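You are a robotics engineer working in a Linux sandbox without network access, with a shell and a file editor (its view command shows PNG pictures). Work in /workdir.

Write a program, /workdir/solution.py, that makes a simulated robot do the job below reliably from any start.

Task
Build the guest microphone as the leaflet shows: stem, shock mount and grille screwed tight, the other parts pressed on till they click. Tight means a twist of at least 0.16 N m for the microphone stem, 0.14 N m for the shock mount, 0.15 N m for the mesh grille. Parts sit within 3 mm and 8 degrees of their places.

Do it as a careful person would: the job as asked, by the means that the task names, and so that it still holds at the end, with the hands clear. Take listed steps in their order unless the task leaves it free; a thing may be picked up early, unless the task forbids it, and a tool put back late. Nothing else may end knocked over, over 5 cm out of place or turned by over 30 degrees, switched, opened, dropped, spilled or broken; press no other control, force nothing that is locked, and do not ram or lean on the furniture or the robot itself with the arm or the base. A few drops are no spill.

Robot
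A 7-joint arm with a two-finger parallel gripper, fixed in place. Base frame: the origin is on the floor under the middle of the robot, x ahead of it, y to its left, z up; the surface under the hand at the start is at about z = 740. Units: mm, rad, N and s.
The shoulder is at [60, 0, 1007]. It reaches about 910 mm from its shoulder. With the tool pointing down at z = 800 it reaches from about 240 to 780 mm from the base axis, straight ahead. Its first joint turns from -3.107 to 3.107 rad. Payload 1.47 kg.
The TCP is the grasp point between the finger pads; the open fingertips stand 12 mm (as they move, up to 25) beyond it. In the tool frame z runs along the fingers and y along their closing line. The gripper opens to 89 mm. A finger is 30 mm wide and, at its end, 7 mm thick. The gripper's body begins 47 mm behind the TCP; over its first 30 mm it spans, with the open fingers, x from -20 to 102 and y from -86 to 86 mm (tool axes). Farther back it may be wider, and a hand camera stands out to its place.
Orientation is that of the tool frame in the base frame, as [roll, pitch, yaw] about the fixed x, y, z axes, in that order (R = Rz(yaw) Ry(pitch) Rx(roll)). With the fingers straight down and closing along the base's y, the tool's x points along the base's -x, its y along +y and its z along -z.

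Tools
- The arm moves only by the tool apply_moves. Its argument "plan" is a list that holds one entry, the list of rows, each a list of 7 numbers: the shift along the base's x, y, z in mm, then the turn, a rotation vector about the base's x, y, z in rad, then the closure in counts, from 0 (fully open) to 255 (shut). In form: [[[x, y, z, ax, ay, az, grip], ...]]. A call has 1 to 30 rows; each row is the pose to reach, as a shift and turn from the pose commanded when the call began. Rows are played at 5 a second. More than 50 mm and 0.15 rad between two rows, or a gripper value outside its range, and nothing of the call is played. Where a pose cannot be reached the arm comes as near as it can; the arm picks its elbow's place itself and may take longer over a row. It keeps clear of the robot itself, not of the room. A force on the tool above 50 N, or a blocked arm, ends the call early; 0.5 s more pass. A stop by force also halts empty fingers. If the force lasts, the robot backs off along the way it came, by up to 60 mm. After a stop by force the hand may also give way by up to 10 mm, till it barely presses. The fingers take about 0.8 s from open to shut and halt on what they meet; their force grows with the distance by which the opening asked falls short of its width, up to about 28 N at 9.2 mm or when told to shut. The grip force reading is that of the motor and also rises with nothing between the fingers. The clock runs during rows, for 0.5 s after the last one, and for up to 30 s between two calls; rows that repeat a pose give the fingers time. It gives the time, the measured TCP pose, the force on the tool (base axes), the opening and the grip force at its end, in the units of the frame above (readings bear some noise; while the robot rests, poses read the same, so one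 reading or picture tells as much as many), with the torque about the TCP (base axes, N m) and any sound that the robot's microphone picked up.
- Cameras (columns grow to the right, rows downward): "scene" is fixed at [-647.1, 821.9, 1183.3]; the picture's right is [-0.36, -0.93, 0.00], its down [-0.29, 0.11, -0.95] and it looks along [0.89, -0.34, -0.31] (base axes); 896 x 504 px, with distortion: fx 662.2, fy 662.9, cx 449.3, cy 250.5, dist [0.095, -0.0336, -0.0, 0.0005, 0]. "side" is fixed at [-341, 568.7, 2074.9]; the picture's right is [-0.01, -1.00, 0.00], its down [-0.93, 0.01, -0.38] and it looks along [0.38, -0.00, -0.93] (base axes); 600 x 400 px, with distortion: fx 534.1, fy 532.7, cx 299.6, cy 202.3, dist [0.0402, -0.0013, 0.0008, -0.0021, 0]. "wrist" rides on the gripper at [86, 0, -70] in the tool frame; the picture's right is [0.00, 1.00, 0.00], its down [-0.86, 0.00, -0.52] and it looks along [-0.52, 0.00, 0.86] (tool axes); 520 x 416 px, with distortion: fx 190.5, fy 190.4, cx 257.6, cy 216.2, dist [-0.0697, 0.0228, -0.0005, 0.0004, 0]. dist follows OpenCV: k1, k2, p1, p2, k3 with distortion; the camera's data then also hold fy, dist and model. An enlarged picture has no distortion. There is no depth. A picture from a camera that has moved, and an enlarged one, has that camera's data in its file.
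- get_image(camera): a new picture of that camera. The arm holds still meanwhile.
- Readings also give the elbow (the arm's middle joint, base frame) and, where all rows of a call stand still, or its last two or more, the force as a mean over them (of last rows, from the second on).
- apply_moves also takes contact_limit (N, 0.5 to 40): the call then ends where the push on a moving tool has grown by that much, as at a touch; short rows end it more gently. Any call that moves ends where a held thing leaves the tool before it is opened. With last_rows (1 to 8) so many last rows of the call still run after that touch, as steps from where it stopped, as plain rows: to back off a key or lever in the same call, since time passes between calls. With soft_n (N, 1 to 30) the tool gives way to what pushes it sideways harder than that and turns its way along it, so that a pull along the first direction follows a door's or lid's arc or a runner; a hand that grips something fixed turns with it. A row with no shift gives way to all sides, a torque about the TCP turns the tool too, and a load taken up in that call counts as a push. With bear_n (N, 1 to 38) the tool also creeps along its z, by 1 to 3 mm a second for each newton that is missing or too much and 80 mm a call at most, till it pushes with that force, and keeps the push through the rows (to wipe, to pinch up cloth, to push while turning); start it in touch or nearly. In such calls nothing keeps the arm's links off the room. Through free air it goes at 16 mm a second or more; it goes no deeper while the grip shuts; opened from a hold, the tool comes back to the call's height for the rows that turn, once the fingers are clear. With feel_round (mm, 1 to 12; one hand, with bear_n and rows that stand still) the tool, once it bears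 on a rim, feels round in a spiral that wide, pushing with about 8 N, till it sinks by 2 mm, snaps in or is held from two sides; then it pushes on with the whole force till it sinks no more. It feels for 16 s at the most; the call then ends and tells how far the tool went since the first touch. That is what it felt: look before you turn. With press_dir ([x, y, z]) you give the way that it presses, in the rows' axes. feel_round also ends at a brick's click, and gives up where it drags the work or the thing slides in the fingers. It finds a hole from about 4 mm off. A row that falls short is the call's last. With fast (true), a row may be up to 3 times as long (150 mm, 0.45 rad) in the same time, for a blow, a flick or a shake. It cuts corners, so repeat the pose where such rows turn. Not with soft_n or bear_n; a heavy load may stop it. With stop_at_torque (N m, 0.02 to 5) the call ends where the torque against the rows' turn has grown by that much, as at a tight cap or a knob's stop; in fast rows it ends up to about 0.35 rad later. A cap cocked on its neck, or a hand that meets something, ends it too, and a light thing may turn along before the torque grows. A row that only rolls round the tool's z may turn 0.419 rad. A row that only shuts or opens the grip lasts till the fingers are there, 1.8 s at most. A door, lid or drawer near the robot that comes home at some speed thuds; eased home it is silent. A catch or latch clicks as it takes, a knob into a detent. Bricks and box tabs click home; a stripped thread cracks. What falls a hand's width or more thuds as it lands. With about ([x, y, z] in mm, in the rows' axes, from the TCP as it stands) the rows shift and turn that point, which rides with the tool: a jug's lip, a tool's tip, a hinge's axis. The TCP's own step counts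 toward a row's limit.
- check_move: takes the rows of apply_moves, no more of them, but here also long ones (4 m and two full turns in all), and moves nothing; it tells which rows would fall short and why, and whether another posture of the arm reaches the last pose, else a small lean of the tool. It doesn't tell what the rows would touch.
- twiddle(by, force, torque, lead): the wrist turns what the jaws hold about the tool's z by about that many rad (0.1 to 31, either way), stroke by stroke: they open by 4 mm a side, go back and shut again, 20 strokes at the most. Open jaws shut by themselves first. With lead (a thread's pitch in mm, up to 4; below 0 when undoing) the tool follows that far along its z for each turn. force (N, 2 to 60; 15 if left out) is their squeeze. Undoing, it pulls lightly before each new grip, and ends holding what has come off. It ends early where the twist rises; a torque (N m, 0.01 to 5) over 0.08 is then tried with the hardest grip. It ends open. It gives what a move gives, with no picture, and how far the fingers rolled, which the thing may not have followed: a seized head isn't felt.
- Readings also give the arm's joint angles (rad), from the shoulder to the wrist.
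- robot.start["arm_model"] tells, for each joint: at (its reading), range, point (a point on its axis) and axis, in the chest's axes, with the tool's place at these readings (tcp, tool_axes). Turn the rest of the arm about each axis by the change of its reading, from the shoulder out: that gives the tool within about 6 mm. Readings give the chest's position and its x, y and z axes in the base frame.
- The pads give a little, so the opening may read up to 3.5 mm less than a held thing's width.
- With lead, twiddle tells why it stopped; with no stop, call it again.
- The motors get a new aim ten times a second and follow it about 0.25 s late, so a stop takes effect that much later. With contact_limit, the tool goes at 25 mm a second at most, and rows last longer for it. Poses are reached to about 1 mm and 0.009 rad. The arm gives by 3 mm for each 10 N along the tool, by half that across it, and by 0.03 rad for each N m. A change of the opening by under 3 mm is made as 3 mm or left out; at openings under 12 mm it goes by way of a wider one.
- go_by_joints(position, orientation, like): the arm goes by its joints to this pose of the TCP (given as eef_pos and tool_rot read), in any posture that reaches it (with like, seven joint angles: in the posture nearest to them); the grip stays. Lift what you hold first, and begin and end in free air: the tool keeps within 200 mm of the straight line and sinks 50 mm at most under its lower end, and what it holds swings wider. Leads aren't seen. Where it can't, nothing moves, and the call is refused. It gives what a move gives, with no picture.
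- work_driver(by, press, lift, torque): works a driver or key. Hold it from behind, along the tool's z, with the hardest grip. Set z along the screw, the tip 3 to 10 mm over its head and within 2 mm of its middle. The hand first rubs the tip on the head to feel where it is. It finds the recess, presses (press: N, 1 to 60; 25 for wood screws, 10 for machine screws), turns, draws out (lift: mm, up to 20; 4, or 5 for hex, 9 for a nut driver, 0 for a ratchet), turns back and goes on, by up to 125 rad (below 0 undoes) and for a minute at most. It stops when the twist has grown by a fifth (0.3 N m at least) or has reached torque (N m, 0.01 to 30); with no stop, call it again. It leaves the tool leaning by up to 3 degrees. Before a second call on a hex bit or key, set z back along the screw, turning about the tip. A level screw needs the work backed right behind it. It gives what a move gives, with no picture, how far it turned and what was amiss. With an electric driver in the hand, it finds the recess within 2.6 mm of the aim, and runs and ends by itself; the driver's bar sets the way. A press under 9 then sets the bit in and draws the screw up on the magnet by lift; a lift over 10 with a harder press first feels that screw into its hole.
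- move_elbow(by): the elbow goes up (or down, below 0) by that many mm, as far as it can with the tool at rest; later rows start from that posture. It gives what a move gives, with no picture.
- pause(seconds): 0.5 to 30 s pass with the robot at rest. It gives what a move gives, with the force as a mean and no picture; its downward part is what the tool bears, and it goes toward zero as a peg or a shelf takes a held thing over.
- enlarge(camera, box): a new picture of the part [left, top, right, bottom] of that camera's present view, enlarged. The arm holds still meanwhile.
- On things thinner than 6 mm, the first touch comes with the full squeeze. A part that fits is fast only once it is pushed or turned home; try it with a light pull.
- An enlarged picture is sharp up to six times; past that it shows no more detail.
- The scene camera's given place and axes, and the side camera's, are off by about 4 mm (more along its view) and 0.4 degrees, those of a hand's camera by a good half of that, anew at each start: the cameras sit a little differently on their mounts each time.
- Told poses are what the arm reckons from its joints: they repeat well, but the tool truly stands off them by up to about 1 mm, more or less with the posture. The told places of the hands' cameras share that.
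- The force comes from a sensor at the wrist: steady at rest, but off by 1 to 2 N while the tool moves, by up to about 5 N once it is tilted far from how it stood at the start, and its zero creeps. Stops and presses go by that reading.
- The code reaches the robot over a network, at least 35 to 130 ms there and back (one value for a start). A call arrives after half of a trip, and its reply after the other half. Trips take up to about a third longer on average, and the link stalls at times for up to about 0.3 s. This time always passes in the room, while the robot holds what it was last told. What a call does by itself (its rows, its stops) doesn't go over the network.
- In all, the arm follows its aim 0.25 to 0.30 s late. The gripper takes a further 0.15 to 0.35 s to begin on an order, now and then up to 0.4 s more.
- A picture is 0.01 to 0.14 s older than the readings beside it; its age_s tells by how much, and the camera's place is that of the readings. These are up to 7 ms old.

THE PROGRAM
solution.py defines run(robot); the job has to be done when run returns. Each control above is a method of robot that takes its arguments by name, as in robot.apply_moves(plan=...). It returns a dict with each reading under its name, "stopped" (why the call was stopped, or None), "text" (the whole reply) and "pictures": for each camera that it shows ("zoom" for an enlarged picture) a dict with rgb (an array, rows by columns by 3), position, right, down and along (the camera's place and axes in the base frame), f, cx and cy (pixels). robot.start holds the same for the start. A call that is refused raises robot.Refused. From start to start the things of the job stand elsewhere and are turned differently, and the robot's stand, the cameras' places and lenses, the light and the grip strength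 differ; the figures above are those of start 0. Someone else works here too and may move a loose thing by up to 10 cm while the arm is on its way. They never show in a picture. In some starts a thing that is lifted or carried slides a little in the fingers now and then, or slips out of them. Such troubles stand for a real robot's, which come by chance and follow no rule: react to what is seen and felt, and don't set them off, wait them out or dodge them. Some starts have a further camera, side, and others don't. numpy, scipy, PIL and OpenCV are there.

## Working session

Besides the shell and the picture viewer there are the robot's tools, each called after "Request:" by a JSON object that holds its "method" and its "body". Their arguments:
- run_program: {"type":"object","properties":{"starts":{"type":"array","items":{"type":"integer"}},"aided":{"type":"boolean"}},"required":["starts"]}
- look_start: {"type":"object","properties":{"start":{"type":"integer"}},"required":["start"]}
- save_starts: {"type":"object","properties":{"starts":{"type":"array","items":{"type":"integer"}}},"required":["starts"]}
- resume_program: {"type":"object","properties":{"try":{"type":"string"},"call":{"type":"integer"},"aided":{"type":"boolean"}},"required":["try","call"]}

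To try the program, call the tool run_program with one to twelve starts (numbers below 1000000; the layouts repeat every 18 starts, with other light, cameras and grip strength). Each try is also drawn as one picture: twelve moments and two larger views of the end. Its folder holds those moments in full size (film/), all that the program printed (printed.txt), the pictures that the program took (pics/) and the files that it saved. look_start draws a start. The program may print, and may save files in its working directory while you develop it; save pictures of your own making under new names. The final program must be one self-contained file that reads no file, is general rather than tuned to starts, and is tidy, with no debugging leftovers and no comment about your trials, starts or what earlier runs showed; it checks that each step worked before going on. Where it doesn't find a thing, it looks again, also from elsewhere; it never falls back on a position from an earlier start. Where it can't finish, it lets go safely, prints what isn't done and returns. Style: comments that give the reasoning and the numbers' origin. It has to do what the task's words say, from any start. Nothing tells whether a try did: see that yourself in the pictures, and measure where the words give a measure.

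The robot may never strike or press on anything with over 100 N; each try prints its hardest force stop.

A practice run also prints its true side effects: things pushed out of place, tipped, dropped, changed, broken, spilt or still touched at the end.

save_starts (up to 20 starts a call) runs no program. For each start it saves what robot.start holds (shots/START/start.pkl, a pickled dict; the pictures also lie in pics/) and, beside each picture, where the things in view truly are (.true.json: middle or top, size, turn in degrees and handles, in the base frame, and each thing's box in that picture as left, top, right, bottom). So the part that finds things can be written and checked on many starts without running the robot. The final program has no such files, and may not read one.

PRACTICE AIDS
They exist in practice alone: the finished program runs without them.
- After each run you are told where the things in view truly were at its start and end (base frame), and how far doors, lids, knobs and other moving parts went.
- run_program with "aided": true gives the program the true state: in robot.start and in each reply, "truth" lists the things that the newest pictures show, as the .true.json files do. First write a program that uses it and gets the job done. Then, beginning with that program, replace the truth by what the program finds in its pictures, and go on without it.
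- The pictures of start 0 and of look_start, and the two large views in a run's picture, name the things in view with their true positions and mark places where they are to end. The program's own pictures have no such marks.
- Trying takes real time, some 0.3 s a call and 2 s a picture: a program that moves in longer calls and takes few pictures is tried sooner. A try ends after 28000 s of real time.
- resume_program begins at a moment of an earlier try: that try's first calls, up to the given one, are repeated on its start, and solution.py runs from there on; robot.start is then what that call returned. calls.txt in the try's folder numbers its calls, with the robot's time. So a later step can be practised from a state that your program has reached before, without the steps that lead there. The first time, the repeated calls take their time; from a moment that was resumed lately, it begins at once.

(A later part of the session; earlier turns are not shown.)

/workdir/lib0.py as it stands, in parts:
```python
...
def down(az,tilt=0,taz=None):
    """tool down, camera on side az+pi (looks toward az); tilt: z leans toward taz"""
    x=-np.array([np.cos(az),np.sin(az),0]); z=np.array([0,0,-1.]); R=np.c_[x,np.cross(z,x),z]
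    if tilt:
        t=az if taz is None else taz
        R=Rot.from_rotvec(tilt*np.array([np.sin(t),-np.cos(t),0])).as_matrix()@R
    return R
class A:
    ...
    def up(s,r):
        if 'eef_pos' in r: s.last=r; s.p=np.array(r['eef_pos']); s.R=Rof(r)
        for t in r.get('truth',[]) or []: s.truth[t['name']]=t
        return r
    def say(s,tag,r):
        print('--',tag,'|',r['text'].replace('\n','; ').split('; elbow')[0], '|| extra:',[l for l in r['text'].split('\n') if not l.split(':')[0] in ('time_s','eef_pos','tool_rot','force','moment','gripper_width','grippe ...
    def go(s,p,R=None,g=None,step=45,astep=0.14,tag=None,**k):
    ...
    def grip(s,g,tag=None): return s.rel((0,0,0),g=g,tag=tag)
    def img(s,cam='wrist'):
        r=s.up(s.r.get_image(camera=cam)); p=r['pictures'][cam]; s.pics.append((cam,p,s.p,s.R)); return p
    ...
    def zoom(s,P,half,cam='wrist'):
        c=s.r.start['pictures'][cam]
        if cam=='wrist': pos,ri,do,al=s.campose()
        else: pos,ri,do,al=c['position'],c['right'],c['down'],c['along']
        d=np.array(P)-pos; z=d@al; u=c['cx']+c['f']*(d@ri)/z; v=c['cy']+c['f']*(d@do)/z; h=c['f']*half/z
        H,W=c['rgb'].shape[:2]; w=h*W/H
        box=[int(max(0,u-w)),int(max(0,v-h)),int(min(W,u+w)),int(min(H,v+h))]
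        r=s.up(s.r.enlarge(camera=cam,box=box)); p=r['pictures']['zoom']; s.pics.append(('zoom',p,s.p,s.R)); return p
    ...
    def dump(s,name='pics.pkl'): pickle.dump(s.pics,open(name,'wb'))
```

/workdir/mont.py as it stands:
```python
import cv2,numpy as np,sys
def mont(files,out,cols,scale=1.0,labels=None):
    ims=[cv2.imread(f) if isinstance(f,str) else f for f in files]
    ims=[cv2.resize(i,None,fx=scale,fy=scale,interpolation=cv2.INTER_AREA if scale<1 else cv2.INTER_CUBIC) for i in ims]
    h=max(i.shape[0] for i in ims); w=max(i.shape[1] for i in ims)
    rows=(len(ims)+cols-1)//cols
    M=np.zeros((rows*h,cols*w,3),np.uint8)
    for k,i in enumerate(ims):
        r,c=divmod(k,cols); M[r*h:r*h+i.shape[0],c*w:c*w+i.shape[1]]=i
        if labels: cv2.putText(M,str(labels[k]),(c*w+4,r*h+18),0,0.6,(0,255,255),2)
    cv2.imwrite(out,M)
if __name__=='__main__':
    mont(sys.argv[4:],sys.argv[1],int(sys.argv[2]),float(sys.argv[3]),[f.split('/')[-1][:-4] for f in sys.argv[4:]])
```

```bash
cd /workdir; head -c 3500 runs/003_start11/printed.txt; ls runs/003_start11 runs/003_start11/pics | head -50; python3 mont.py v/a.png 4 0.9 runs/003_start11/pics/*zoom.png
```

```text
['Refused', '__class__', '__delattr__', '__dict__', '__dir__', '__doc__', '__eq__', '__firstlineno__', '__format__', '__ge__', '__getattr__', '__getattribute__', '__getstate__', '__gt__', '__hash__', '__init__', '__init_subclass__', '__le__', '__lt__', '__module__', '__ne__', '__new__', '__reduce__', '__reduce_ex__', '__repr__', '__setattr__', '__sizeof__', '__static_attributes__', '__str__', '__subclasshook__', '__weakref__', '_answer', '_n', 'start']
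-- microphone stem | time_s: 5.5; eef_pos: [392.0, 125.1, 853.3]; tool_rot: [3.141, -0.546, -2.358]; force: [-0.3, -0.3, 0.2]; moment: [0.05, -0.1, -0.02]; gripper_width: 88.7; gripper_force: 0.0; joint angles: [-0.775, 1.211, 1.621, 2.04, -0.972, 1.941, -2.639] || extra: ["joints allow a turn about the tool's z of: [6.283, -0.524]"] []
times 2.3743698596954346 0.8436057567596436
-- microphone stem | time_s: 8.4; eef_pos: [333.8, 64.6, 853.9]; tool_rot: [3.138, 0.304, -2.353]; force: [0.0, 0.5, 0.0]; moment: [-0.06, 0.03, -0.01]; gripper_width: 88.7; gripper_force: 0.1; joint angles: [-1.902, 1.801, 1.855, 2.932, -1.408, 1.559, -2.909] || extra: ["out of reach, approached as far as the arm can: row 1 (row 1: the arm would meet the robot's body; short by 4.0 mm and 0.0 rad)", "joints allow a turn about the tool's z of: [0.175, -0.175]"] []
times 1.1957852840423584 0.6458430290222168
-- microphone foot | time_s: 12.5; eef_pos: [491.2, 106.5, 888.5]; tool_rot: [-3.136, -0.539, -2.358]; force: [-0.3, -0.3, 0.4]; moment: [0.08, -0.1, -0.03]; gripper_width: 88.7; gripper_force: 0.0; joint angles: [-0.628, 1.082, 1.494, 1.667, -0.976, 1.988, -2.916] || extra: ["joints allow a turn about the tool's z of: [6.283, -0.175]"] []
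times 1.5642483234405518 0.39876341819763184
-- microphone foot | time_s: 15.1; eef_pos: [416.6, 30.9, 873.6]; tool_rot: [-3.14, 0.297, -2.358]; force: [-0.5, 0.2, -0.1]; moment: [-0.02, -0.02, -0.01]; gripper_width: 88.7; gripper_force: 0.1; joint angles: [-1.763, 1.553, 1.859, 2.649, -1.346, 1.396, -3.018] || extra: ["joints allow a turn about the tool's z of: [6.283, 0.0]"] []
times 1.130539894104004 0.6735069751739502
-- microphone body | time_s: 19.3; eef_pos: [463.9, -29.6, 861.8]; tool_rot: [-3.14, -0.547, -2.354]; force: [-0.3, -0.5, 0.3]; moment: [0.08, -0.12, -0.03]; gripper_width: 88.7; gripper_force: 0.1; joint angles: [-1.042, 1.285, 1.665, 1.937, -1.201, 2.096, -3.005] || extra: ["joints allow a turn about the tool's z of: [6.283, 0.0]"] []
times 1.6917073726654053 0.3768119812011719
-- microphone body | time_s: 21.8; eef_pos: [428.7, -62.0, 863.1]; tool_rot: [-3.14, -0.051, -2.365]; force: [0.1, 0.1, -0.1]; moment: [-0.02, 0.02, 0.0]; gripper_width: 88.7; gripper_force: 0.0; joint angles: [-1.375, 2.061, 2.1, 2.37, -1.581, 2.325, -3.061] || extra: ['out of reach, approached as far as the arm can: row 1 (row 1: joint 2, 7 at its end (1 is at the shoulder); short by 11.0 mm and 0.105 rad)', "joints allow a turn about the tool's z of: [6.109, 0.0]"] []
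times 1.1785452365875244 0.4499788284301758
-- microphone capsule | time_s: 25.9; eef_pos: [328.4, 128.0runs/003_start11:
calls.txt
film
film.png
pics
pics.pkl
printed.txt
solution.py

runs/003_start11/pics:
000_scene.json
000_scene.png
000_side.json
000_side.png
000_wrist.json
000_wrist.png
004_zoom.json
004_zoom.png
007_zoom.json
007_zoom.png
012_zoom.json
012_zoom.png
015_zoom.json
015_zoom.png
020_zoom.json
020_zoom.png
023_zoom.json
023_zoom.png
028_zoom.json
028_zoom.png
031_zoom.json
031_zoom.png
036_zoom.json
036_zoom.png
039_zoom.json
039_zoom.png
041_wrist.json
041_wrist.png
```

View /workdir/v/a.png

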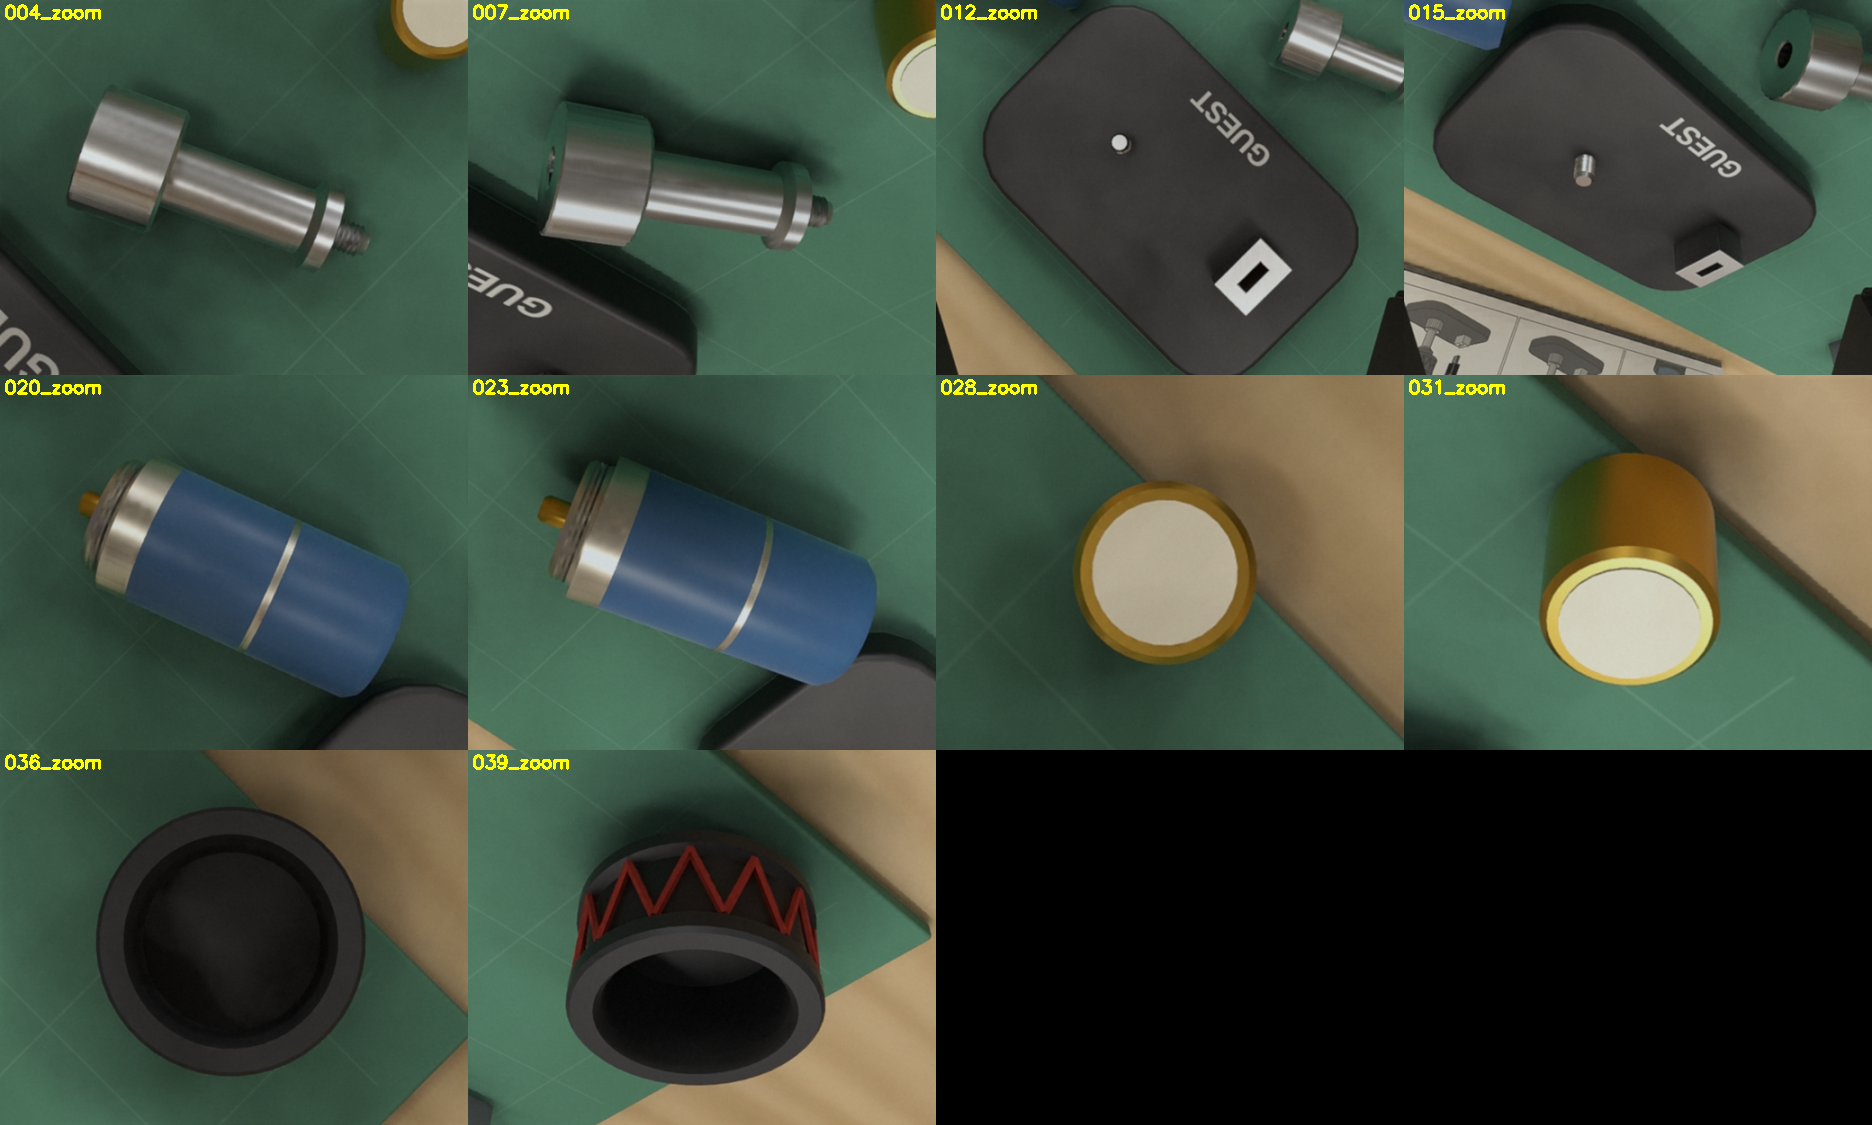

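```bash
cd /workdir; cat >> lib0.py <<'EOF'

def rodr(w):
    t=np.linalg.norm(w)
    if t<1e-12: return np.eye(3)
    k=w/t; K=np.array([[0,-k[2],k[1]],[k[2],0,-k[0]],[-k[1],k[0],0]])
    return np.eye(3)+np.sin(t)*K+(1-np.cos(t))*K@K
class Kin:
    def __init__(s,st):
        m=st['arm_model']; C=np.array(st['chest axes']).T; c=np.array(st['chest position'])
        s.q0=np.array(m['at']); s.rng=np.array(m['range']); s.pt=np.array(m['point'])@C.T+c; s.ax=np.array(m['axis'])@C.T
        s.ax/=np.linalg.norm(s.ax,axis=1)[:,None]
        s.p0=C@np.array(m['tcp'])+c; s.R0=C@np.array(m['tool_axes']).T
    def fk(s,q):
        R=np.eye(3); t=np.zeros(3); P=[];Ax=[]
        for i in range(7):
            p=R@s.pt[i]+t; a=R@s.ax[i]; P.append(p); Ax.append(a)
            Ri=rodr(a*(q[i]-s.q0[i])); R=Ri@R; t=Ri@(t-p)+p
        return R@s.p0+t,R@s.R0,np.array(P),np.array(Ax)
    def ik(s,p,R,q):
        q=np.array(q,float)
        for it in range(100):
            pp,RR,P,Ax=s.fk(q)
            e=np.r_[(p-pp)/300,Rot.from_matrix(R@RR.T).as_rotvec(),-0.3*q[2]]
            J=np.r_[np.cross(Ax,pp-P).T/300,Ax.T,0.3*np.eye(7)[2:3]]
            if np.linalg.norm(e)<1e-4: return q
            d=np.linalg.solve(J.T@J+1e-4*np.eye(7),J.T@e); d*=min(1,0.4/np.abs(d).max())
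            q=q+d
            for j in (0,4,6): q[j]=(q[j]+np.pi)%(2*np.pi)-np.pi
        return None
    def best(s,p,R):
        az=np.arctan2(p[1],p[0]-60); out=[]
        for q5 in (0,1.3,-1.3):
            q=s.ik(np.array(p,float),R,[az,0.3,0,1.7,q5,1.2,0])
            if q is not None and np.all(q>s.rng[:,0]+.02) and np.all(q<s.rng[:,1]-.02): out.append(q)
        return min(out,key=lambda q:abs(q[4])) if out else None
def goj(a,p,R,tag=None):
    if not hasattr(a,'k'): a.k=Kin(a.r.start)
    q=a.k.best(p,R)
    print('ik',None if q is None else q.round(2))
    k={} if q is None else dict(like=[float(x) for x in q])
    r=a.up(a.r.go_by_joints(position=[float(x) for x in p],orientation=[float(x) for x in Rot.from_matrix(R).as_euler('xyz')],**k))
    if tag: a.say(tag,r)
    return r
A.goj=goj
EOF
cat > solution.py <<'EOF'
import sys,os,time
sys.path.insert(0,'/workdir')
from lib0 import *
def run(robot):
    a=A(robot)
    c=robot.start['pictures']['scene']
    P=np.array([400,330,1000.])
    v=P-c['position']; az=np.arctan2(v[1],v[0])
    P=np.array([350,380,900.])
    for d in (np.pi,np.pi/2):
        a.goj(P,down(az+d),tag='j')
        print(a.k.fk(a.last['joint angles'])[0])
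        for g in (0,128,255):
            a.grip(g,tag='g')
            a.zoom(P+[0,0,80],130,'scene')
            if d==np.pi: a.img()
        a.grip(0)
    for g in (20,40,60,80,100,128,160,190,220,240,255):
        r=a.grip(g); print(g,r['gripper_width'],r['gripper_force'],r['time_s'])
    a.grip(0)
    a.zoom(a.truth['pop screen']['centre'],130,'scene')
    a.zoom([475,320,775],40,'scene')
    a.zoom([475,320,925],50,'scene')
    a.zoom([465,80,765],50,'scene')
    a.zoom([325,308,765],40,'scene')
    a.dump()
EOF
```

```text
(no output)
```

Request:
{"method": "run_program", "body": {"starts": [11], "aided": true}}

```text
start 11: the program ran to its end; ended at 38 s after 36 calls; force stops 0; side effects: none; picture: runs/004_start11/film.png
truly, at the start (base frame, mm): microphone stem middle [366.0, 98.0, 759.0], turned 115.0 degrees; shock mount middle [325.0, 308.0, 768.0], turned 18.0 degrees; microphone body middle [438.0, -56.0, 767.0], turned -46.0 degrees; microphone capsule middle [302.0, 102.0, 757.0], turned 140.0 degrees; mesh grille middle [528.0, -114.0, 769.0], turned -18.0 degrees; foam cover middle [400.0, -174.0, 775.0], turned 100.0 degrees; pop screen middle [475.0, 320.0, 857.0], turned -90.0 degrees; microphone foot middle [465.0, 80.0, 763.0], turned -90.0 degrees; green work board middle [425.0, 80.0, 751.0], turned -90.0 degrees
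truly, at the end (base frame, mm): microphone stem middle [366.0, 98.0, 759.0], turned 115.0 degrees; shock mount middle [325.0, 308.0, 768.0], turned 18.0 degrees; microphone body middle [438.0, -56.0, 767.0], turned -46.0 degrees; microphone capsule middle [302.0, 102.0, 757.0], turned 140.0 degrees; mesh grille middle [528.0, -114.0, 769.0], turned -18.0 degrees; foam cover middle [400.0, -174.0, 775.0], turned 100.0 degrees; pop screen middle [475.0, 320.0, 857.0], turned -90.0 degrees; green work board middle [425.0, 80.0, 751.0], turned -90.0 degrees; microphone foot middle [465.0, 80.0, 763.0], turned -90.0 degrees
222, -4.887]"] []
-- g | time_s: 7.9; eef_pos: [349.8, 379.7, 900.2]; tool_rot: [3.138, 0.0, -0.841]; force: [0.1, -0.1, 0.3]; mean force: [0.01, -0.1, 0.2]; moment: [0.02, 0.01, 0.0]; gripper_width: 44.1; gripper_force: 0.0; joint angles: [0.894, 0.106, 0.024, 2.115, -0.002, 0.923, 1.763] || extra: ['mean force: [0.01, -0.1, 0.2]', "joints allow a turn about the tool's z of: [1.222, -4.887]"] []
-- g | time_s: 9.5; eef_pos: [349.8, 379.7, 900.2]; tool_rot: [3.138, 0.0, -0.841]; force: [0.0, -0.1, 0.2]; mean force: [0.02, -0.07, 0.19]; moment: [0.02, 0.0, 0.0]; gripper_width: 0.0; gripper_force: 15.4; joint angles: [0.894, 0.106, 0.024, 2.115, -0.002, 0.923, 1.763] || extra: ['mean force: [0.02, -0.07, 0.19]', "joints allow a turn about the tool's z of: [1.222, -4.887]"] []
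ik [ 0.92  0.1   0.    2.12 -0.    0.92 -2.95]
-- j | time_s: 17.5; eef_pos: [349.7, 379.9, 899.9]; tool_rot: [3.14, 0.002, -2.412]; force: [-0.3, 0.0, 0.1]; moment: [0.01, -0.05, 0.0]; gripper_width: 88.7; gripper_force: 0.1; joint angles: [0.871, 0.103, 0.049, 2.121, -0.005, 0.916, -2.948] || extra: [] []
[349.6589403  379.86386992 899.71169406]
-- g | time_s: 18.3; eef_pos: [349.8, 379.7, 900.1]; tool_rot: [3.14, 0.002, -2.414]; force: [-0.3, -0.1, 0.0]; mean force: [-0.26, -0.01, -0.01]; moment: [0.02, -0.06, 0.0]; gripper_width: 88.7; gripper_force: 0.2; joint angles: [0.871, 0.103, 0.049, 2.121, -0.005, 0.916, -2.948] || extra: ['mean force: [-0.26, -0.01, -0.01]', "joints allow a turn about the tool's z of: [5.934, 0.0]"] []
-- g | time_s: 19.7; eef_pos: [349.8, 379.7, 900.0]; tool_rot: [3.14, 0.002, -2.414]; force: [-0.3, 0.0, 0.0]; mean force: [-0.21, 0.01, -0.07]; moment: [0.01, -0.05, 0.0]; gripper_width: 44.1; gripper_force: 0.1; joint angles: [0.871, 0.103, 0.049, 2.121, -0.005, 0.916, -2.948] || extra: ['mean force: [-0.21, 0.01, -0.07]', "joints allow a turn about the tool's z of: [5.934, 0.0]"] []
-- g | time_s: 21.4; eef_pos: [349.8, 379.7, 900.0]; tool_rot: [3.14, 0.002, -2.414]; force: [-0.2, 0.1, -0.1]; mean force: [-0.21, 0.01, -0.11]; moment: [-0.01, -0.04, 0.0]; gripper_width: 0.0; gripper_force: 22.4; joint angles: [0.871, 0.103, 0.049, 2.121, -0.005, 0.916, -2.948] || extra: ['mean force: [-0.21, 0.01, -0.11]', "joints allow a turn about the tool's z of: [5.934, 0.0]"] []
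20 82.1 0.2 24.5
40 74.9 0.1 25.7
60 68.0 0.1 26.9
80 60.8 0.0 28.1
100 54.0 0.0 29.3
128 44.1 0.0 30.4
160 32.9 0.0 31.4
190 22.8 0.1 32.6
220 12.0 0.0 33.8
240 6.1 0.2 35.0
255 0.0 23.2 36.2
```

```bash
cd /workdir; head -c 1500 runs/004_start11/printed.txt; python3 - <<'EOF'
import pickle,cv2,numpy as np
from mont import mont
P=pickle.load(open('runs/004_start11/pics.pkl','rb'))
ims=[]
def proj(c,X):
    d=np.array(X)-c['position']; z=d@c['along']; return np.stack([c['cx']+c['f']*(d@c['right'])/z,c['cy']+c['f']*(d@c['down'])/z],-1)
k=0
for n,c,p,R in P:
    if n=='zoom' and k<6:
        im=c['rgb'][:,:,::-1].copy()
        ax=1 if k<3 else 0
        for z in range(-200,41,20):
            A=np.zeros((2,3));A[:,2]=z;A[:,ax]=[-120,120]; u=proj(c,p+A@R.T).astype(int); cv2.line(im,tuple(u[0]),tuple(u[1]),(0,255,255) if z==0 else (255,200,0),1); cv2.putText(im,str(z),tuple(u[0]),0,0.4,(0,0,255))
        for y in range(-120,121,20):
            A=np.zeros((2,3));A[:,ax]=y;A[:,2]=[-200,40]; u=proj(c,p+A@R.T).astype(int); cv2.line(im,tuple(u[0]),tuple(u[1]),(0,255,255) if y==0 else (255,200,0),1); cv2.putText(im,str(y),tuple(u[1]+[-10,12]),0,0.35,(0,0,255))
        im=cv2.addWeighted(im,0.45,(255*(c['rgb'][:,:,::-1]/255)**0.6).astype(np.uint8),0.55,0)
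        ims.append(im[:,150:750]); k+=1
mont(ims,'v/a.png',3,1)
mont([c['rgb'][:,:,::-1][:,150:750] for n,c,p,R in P[-5:]]+[P[3][1]['rgb'][:,:,::-1]],'v/b.png',3,1)
EOF
```

```text
ik [ 0.92  0.1   0.    2.12 -0.    0.92  1.76]
-- j | time_s: 5.4; eef_pos: [349.8, 379.6, 900.0]; tool_rot: [3.138, 0.0, -0.843]; force: [0.0, -0.1, 0.2]; moment: [0.01, 0.0, 0.0]; gripper_width: 88.7; gripper_force: 0.0; joint angles: [0.894, 0.106, 0.024, 2.115, -0.002, 0.923, 1.763] || extra: [] []
[350.41240339 379.65691343 900.07415256]
-- g | time_s: 6.2; eef_pos: [349.8, 379.7, 900.2]; tool_rot: [3.138, 0.0, -0.841]; force: [0.1, -0.2, 0.2]; mean force: [0.04, -0.1, 0.24]; moment: [0.03, 0.01, 0.0]; gripper_width: 88.7; gripper_force: 0.0; joint angles: [0.894, 0.106, 0.024, 2.115, -0.002, 0.923, 1.763] || extra: ['mean force: [0.04, -0.1, 0.24]', "joints allow a turn about the tool's z of: [1.222, -4.887]"] []
-- g | time_s: 7.9; eef_pos: [349.8, 379.7, 900.2]; tool_rot: [3.138, 0.0, -0.841]; force: [0.1, -0.1, 0.3]; mean force: [0.01, -0.1, 0.2]; moment: [0.02, 0.01, 0.0]; gripper_width: 44.1; gripper_force: 0.0; joint angles: [0.894, 0.106, 0.024, 2.115, -0.002, 0.923, 1.763] || extra: ['mean force: [0.01, -0.1, 0.2]', "joints allow a turn about the tool's z of: [1.222, -4.887]"] []
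-- g | time_s: 9.5; eef_pos: [349.8, 379.7, 900.2]; tool_rot: [3.138, 0.0, -0.841]; force: [0.0, -0.1, 0.2]; mean force: [0.02, -0.07, 0.19]; moment: [0.02, 0.0, 0.0]; gripper_width: 0.0; gripper_force: 15.4; joint angles: [0.894, 0.106, 0.024, 2.115, -0.002, 0.923, 1.763] || extra: ['mean force: [0.02, -0.07, 0.19]', "joints allow a turn about the tool's z of: [1.222, -4.887]"] []
ik [
```

View /workdir/v/a.png

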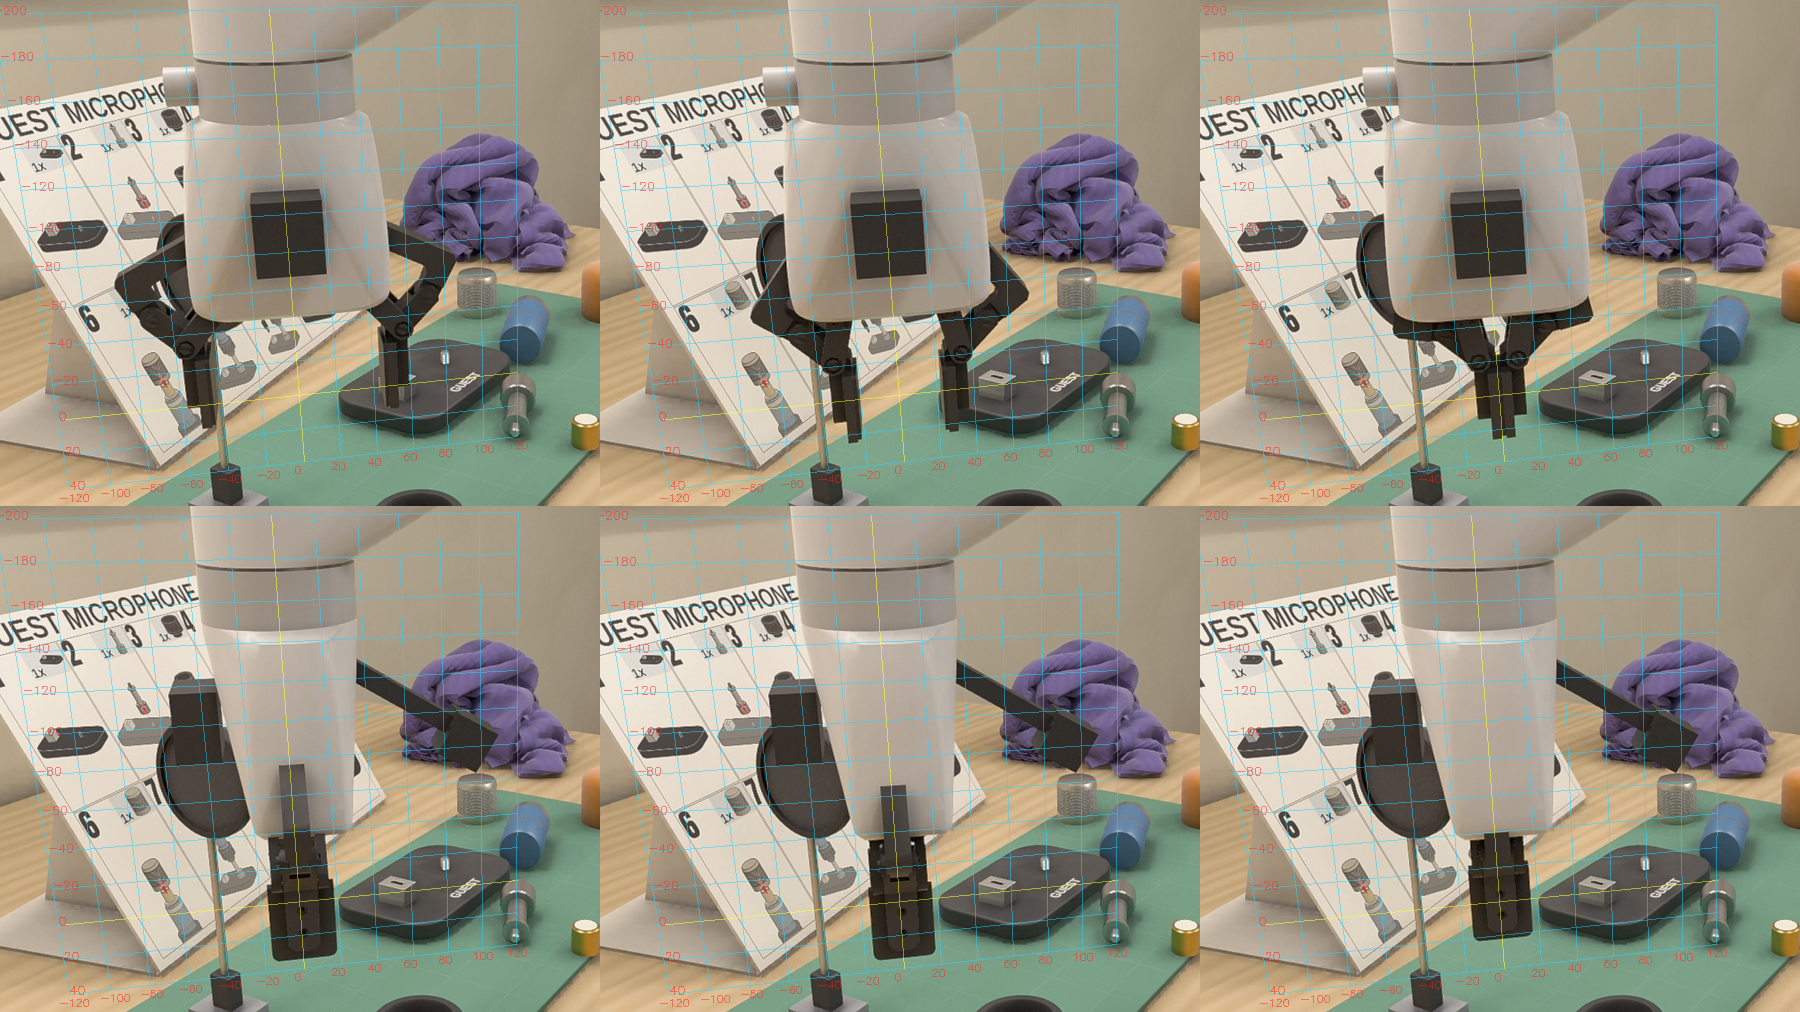

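View /workdir/v/b.png

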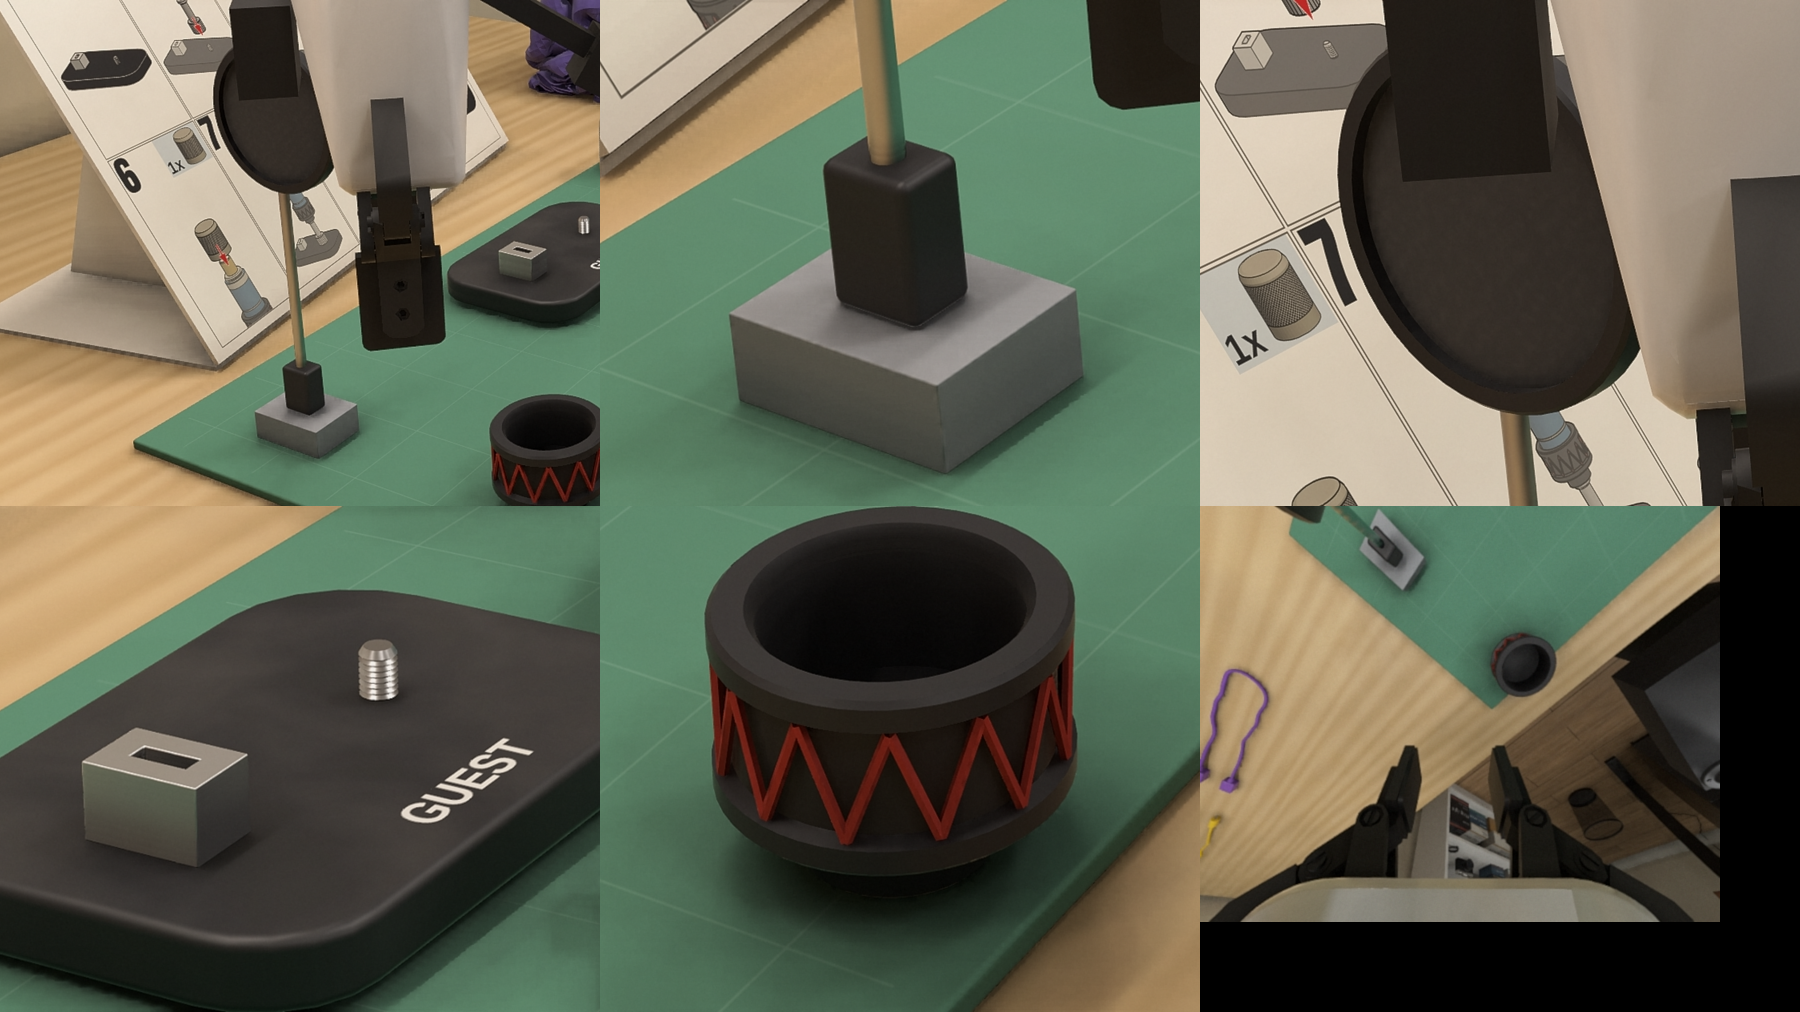

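```bash
cd /workdir; cat > meas.py <<'EOF'
import pickle,cv2,numpy as np
from mont import mont
def proj(c,X):
    d=np.array(X)-c['position']; z=d@c['along']; return np.stack([c['cx']+c['f']*(d@c['right'])/z,c['cy']+c['f']*(d@c['down'])/z],-1)
def rect(c,O,e1,e2,r1,r2,s=8,grid=5):
    a=np.arange(r1[0],r1[1],1/s); b=np.arange(r2[0],r2[1],1/s)
    X=np.array(O)+a[None,:,None]*e1+b[:,None,None]*e2
    u=proj(c,X).astype(np.float32)
    im=cv2.remap((255*(c['rgb'][:,:,::-1]/255)**0.7).astype(np.uint8),u[...,0],u[...,1],cv2.INTER_CUBIC)
    g=im.copy()
    for x in range(int(np.ceil(r1[0]/grid))*grid,int(r1[1]),grid):
        cv2.line(g,(int((x-r1[0])*s),0),(int((x-r1[0])*s),im.shape[0]),(0,255,255) if x%10==0 else (255,200,0),1)
        if x%10==0: cv2.putText(im,str(x),(int((x-r1[0])*s),12),0,0.4,(0,0,255))
    for x in range(int(np.ceil(r2[0]/grid))*grid,int(r2[1]),grid):
        cv2.line(g,(0,int((x-r2[0])*s)),(im.shape[1],int((x-r2[0])*s)),(0,255,255) if x%10==0 else (255,200,0),1)
        if x%10==0: cv2.putText(im,str(x),(0,int((x-r2[0])*s)),0,0.4,(0,0,255))
    return cv2.addWeighted(im,0.7,g,0.3,0)
def axrect(c,O,a,r1,r2,**k):
    a=np.array(a,float); e2=np.cross(a,np.array(O)-c['position']); e2/=np.linalg.norm(e2)
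    return rect(c,O,a,e2,r1,r2,**k)
EOF
python3 - <<'EOF'
from meas import *
P=pickle.load(open('runs/003_start11/pics.pkl','rb'))
Q=pickle.load(open('runs/004_start11/pics.pkl','rb'))
def ax(y,t): y,t=np.radians([y,t]); return np.array([np.cos(y)*np.sin(t),np.sin(y)*np.sin(t),np.cos(t)])
Z=np.array([0,0,1.])
ims=[axrect(P[0][1],[366,98,759],ax(115,96),(-50,50),(-25,25)),axrect(P[4][1],[438,-56,767],ax(-46,90),(-50,50),(-25,25)),
 rect(P[2][1],[465,80,780],np.array([0,-1.,0]),np.array([1.,0,0]),(-65,35),(-25,25)),
 axrect(Q[-2][1],[465,80-20,764],Z,(-30,70),(-25,25)),axrect(Q[-1][1],[325,308,746],Z,(-20,80),(-32,32)),axrect(Q[-4][1],[475,320,746],Z,(-20,80),(-32,32))]
mont(ims,'v/a.png',2,1)
EOF
```

```text
(no output)
```

View /workdir/v/a.png

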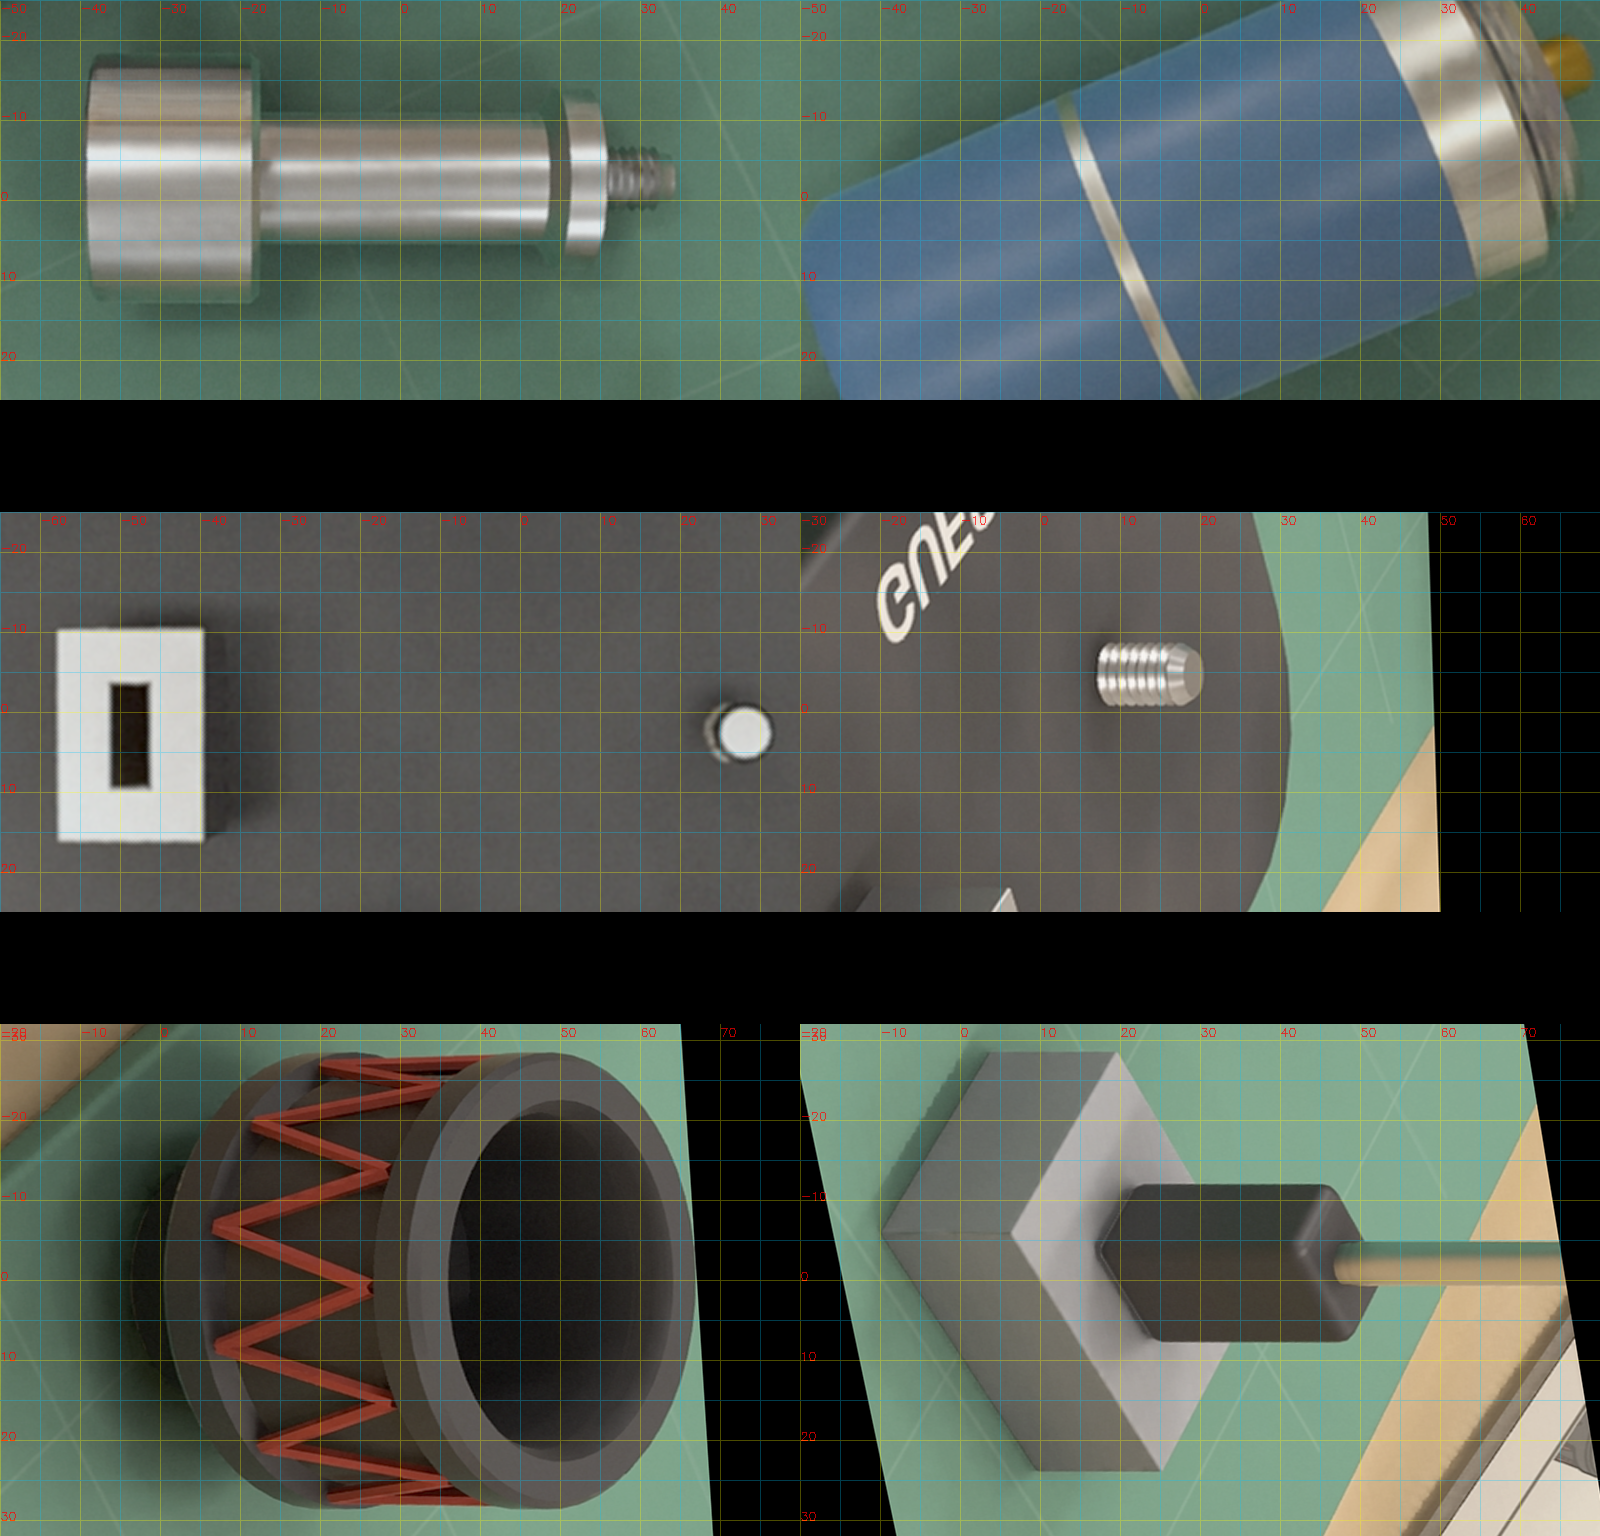

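```bash
cd /workdir; cat >> lib0.py <<'EOF'
Z=np.array([0,0,1.])
def cnt(w): return float(np.clip((89-w)/89*255,0,255))
def tip(w): return 12+np.sqrt(55**2-(35.465-(89-w)/2)**2)-42.04
def unit(v): v=np.array(v,float); return v/np.linalg.norm(v)
def hd(az): return np.array([np.cos(az),np.sin(az),0])
def frame(x,z): x=unit(x); z=unit(z); return np.c_[x,np.cross(z,x),z]
def call(a,name,tag=None,**k):
    r=a.up(getattr(a.r,name)(**k)); a.say(tag or name,r); return r
A.call=call
def tr(a,n):
    a.img('side'); print('   TRUTH',a.truth[n])
A.tr=tr
def say(s,tag,r):
    skip=('time_s','tool_rot','joint angles','elbow','chest position','chest axes',"joints allow a turn about the tool's z of",'gripper_force')
    print('--',tag,'|','; '.join(l for l in r['text'].split('\n') if l.split(':')[0] not in skip),'| stopped:',r['stopped'])
A.say=say
EOF
cat > solution.py <<'EOF'
import sys,os,time
sys.path.insert(0,'/workdir')
from lib0 import *
def run(robot):
    a=A(robot)
    h=hd(np.radians(115)); t=np.radians(96); ax=h*np.sin(t)+Z*np.cos(t); up=np.cross(np.cross(ax,Z),ax); up=unit(up)
    B=np.array([366,98,759.])-35*ax
    th=np.radians(25)
    z=-np.sin(th)*ax-np.cos(th)*up; x=np.cos(th)*ax-np.sin(th)*up
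    R=frame(x,z)
    p=B+ax*(3+13.6)+up*(-5)-z*tip(30)
    print(p)
    a.grip(cnt(55))
    a.goj(p-z*100,R,'pre'); a.go(p,R,tag='at',contact_limit=8); a.grip(255,'grip'); a.zoom(p,60,'scene')
    a.go(p+Z*100,R,tag='lift'); a.img(); a.call('pause',seconds=1)
    Bt=R.T@(B-p); At=R.T@ax
    # stand on the foot
    S=np.array([465,80-58,764.])
    az=np.radians(-60); zz=hd(az)*np.cos(th)-Z*np.sin(th); xx=hd(az)*np.sin(th)+Z*np.cos(th); R2=frame(xx,zz); print(R2@At)
    p2=S-R2@Bt
    a.goj(p2+Z*100,R2,'over'); a.img(); a.go(p2+Z*10,R2,tag='low'); a.zoom(p2,60,'scene'); a.go(p2-Z*6,R2,tag='touch',contact_limit=3); print(p2)
    a.zoom(p2,60,'scene'); a.grip(cnt(55),'open'); a.go(a.p-zz*60+Z*40,tag='back'); a.tr('microphone stem')
    a.go(a.p+Z*80)
    c=np.array(a.truth['microphone stem']['centre'])
    R=down(np.radians(-90)); p=np.array([c[0],c[1],764+4+tip(30)])
    a.goj(p+Z*100,R,'top'); a.go(p,R,tag='at',contact_limit=8); a.grip(255,'grip'); a.img(); a.go(p+Z*25,tag='lift')
    p=np.array([465,55,p[2]]); a.go(p+Z*25); a.go(p+Z*16,tag='above'); a.zoom(p,60,'scene')
    a.go(p-Z*2,tag='touch',contact_limit=3); a.zoom(p,60,'scene')
    a.dump()
EOF
```

```text
(no output)
```

Request:
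{"method": "run_program", "body": {"starts": [11], "aided": true}}

```text
start 11: the program crashed; ended at 13 s after 9 calls; force stops 0; side effects: gmic stem is still touched; picture: runs/005_start11/film.png
truly, at the start (base frame, mm): microphone stem middle [366.0, 98.0, 759.0], turned 115.0 degrees; shock mount middle [325.0, 308.0, 768.0], turned 18.0 degrees; microphone body middle [438.0, -56.0, 767.0], turned -46.0 degrees; microphone capsule middle [302.0, 102.0, 757.0], turned 140.0 degrees; mesh grille middle [528.0, -114.0, 769.0], turned -18.0 degrees; foam cover middle [400.0, -174.0, 775.0], turned 100.0 degrees; pop screen middle [475.0, 320.0, 857.0], turned -90.0 degrees; microphone foot middle [465.0, 80.0, 763.0], turned -90.0 degrees; green work board middle [425.0, 80.0, 751.0], turned -90.0 degrees
truly, at the end (base frame, mm): microphone stem middle [366.0, 96.0, 859.0], turned 137.0 degrees; shock mount middle [325.0, 308.0, 768.0], turned 18.0 degrees; microphone body middle [441.0, -55.0, 767.0], turned 21.0 degrees; microphone capsule middle [302.0, 102.0, 757.0], turned 140.0 degrees; mesh grille middle [528.0, -114.0, 769.0], turned -18.0 degrees; foam cover middle [400.0, -174.0, 775.0], turned 100.0 degrees; pop screen middle [475.0, 320.0, 857.0], turned -90.0 degrees; green work board middle [425.0, 80.0, 751.0], turned -90.0 degrees; microphone foot middle [465.0, 80.0, 763.0], turned -90.0 degrees; guest microphone leaflet middle [711.0, 100.0, 873.0], turned -79.0 degrees
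[368.59216494  92.44108435 777.06752571]
ik [ 0.76 -0.21 -0.    2.62 -0.61  1.01 -0.84]
-- pre | eef_pos: [347.0, 138.6, 862.7]; force: [0.0, 0.0, 0.4]; moment: [0.05, -0.02, 0.03]; gripper_width: 54.7 | stopped: None
-- at | eef_pos: [368.3, 93.0, 776.8]; force: [-0.4, 0.1, 0.2]; moment: [0.03, -0.07, 0.05]; gripper_width: 54.7 | stopped: None
-- grip | eef_pos: [368.4, 93.3, 777.0]; force: [0.3, 0.4, 0.4]; mean force: [-0.04, 0.3, 0.32]; moment: [0.04, -0.08, 0.05]; gripper_width: 30.0 | stopped: None
-- lift | eef_pos: [368.4, 91.8, 877.0]; force: [0.0, 0.2, -1.6]; moment: [0.02, -0.03, 0.02]; gripper_width: 30.0 | stopped: None
-- pause | eef_pos: [368.6, 91.9, 877.1]; force: [0.0, 0.2, -1.5]; mean force: [-0.02, 0.13, -1.54]; moment: [0.02, -0.03, 0.02]; gripper_width: 30.0 | stopped: None
[-1.86984524e-17  4.11373229e-17  1.00000000e+00]
ik [ 0.62  0.05  0.    2.51 -1.25  1.26  2.53]
Traceback (most recent call last):
  File "solution.py", line 21, in run
    a.goj(p2+Z*100,R2,'over'); a.img(); a.go(p2+Z*10,R2,tag='low'); a.zoom(p2,60,'scene'); a.go(p2-Z*6,R2,tag='touch',contact_limit=3); print(p2)
    ~~~~~^^^^^^^^^^^^^^^^^^^^
  File "/workdir/lib0.py", line 98, in goj
    r=a.up(a.r.go_by_joints(position=[float(x) for x in p],orientation=[float(x) for x in Rot.from_matrix(R).as_euler('xyz')],**k))
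           ~~~~~~~~~~~~~~~~^^^^^^^^^^^^^^^^^^^^^^^^^^^^^^^^^^^^^^^^^^^^^^^^^^^^^^^^^^^^^^^^^^^^^^^^^^^^^^^^^^^^^^^^^^^^^^^^^^^^^^^
Refused: it found no way there; nothing moved
```

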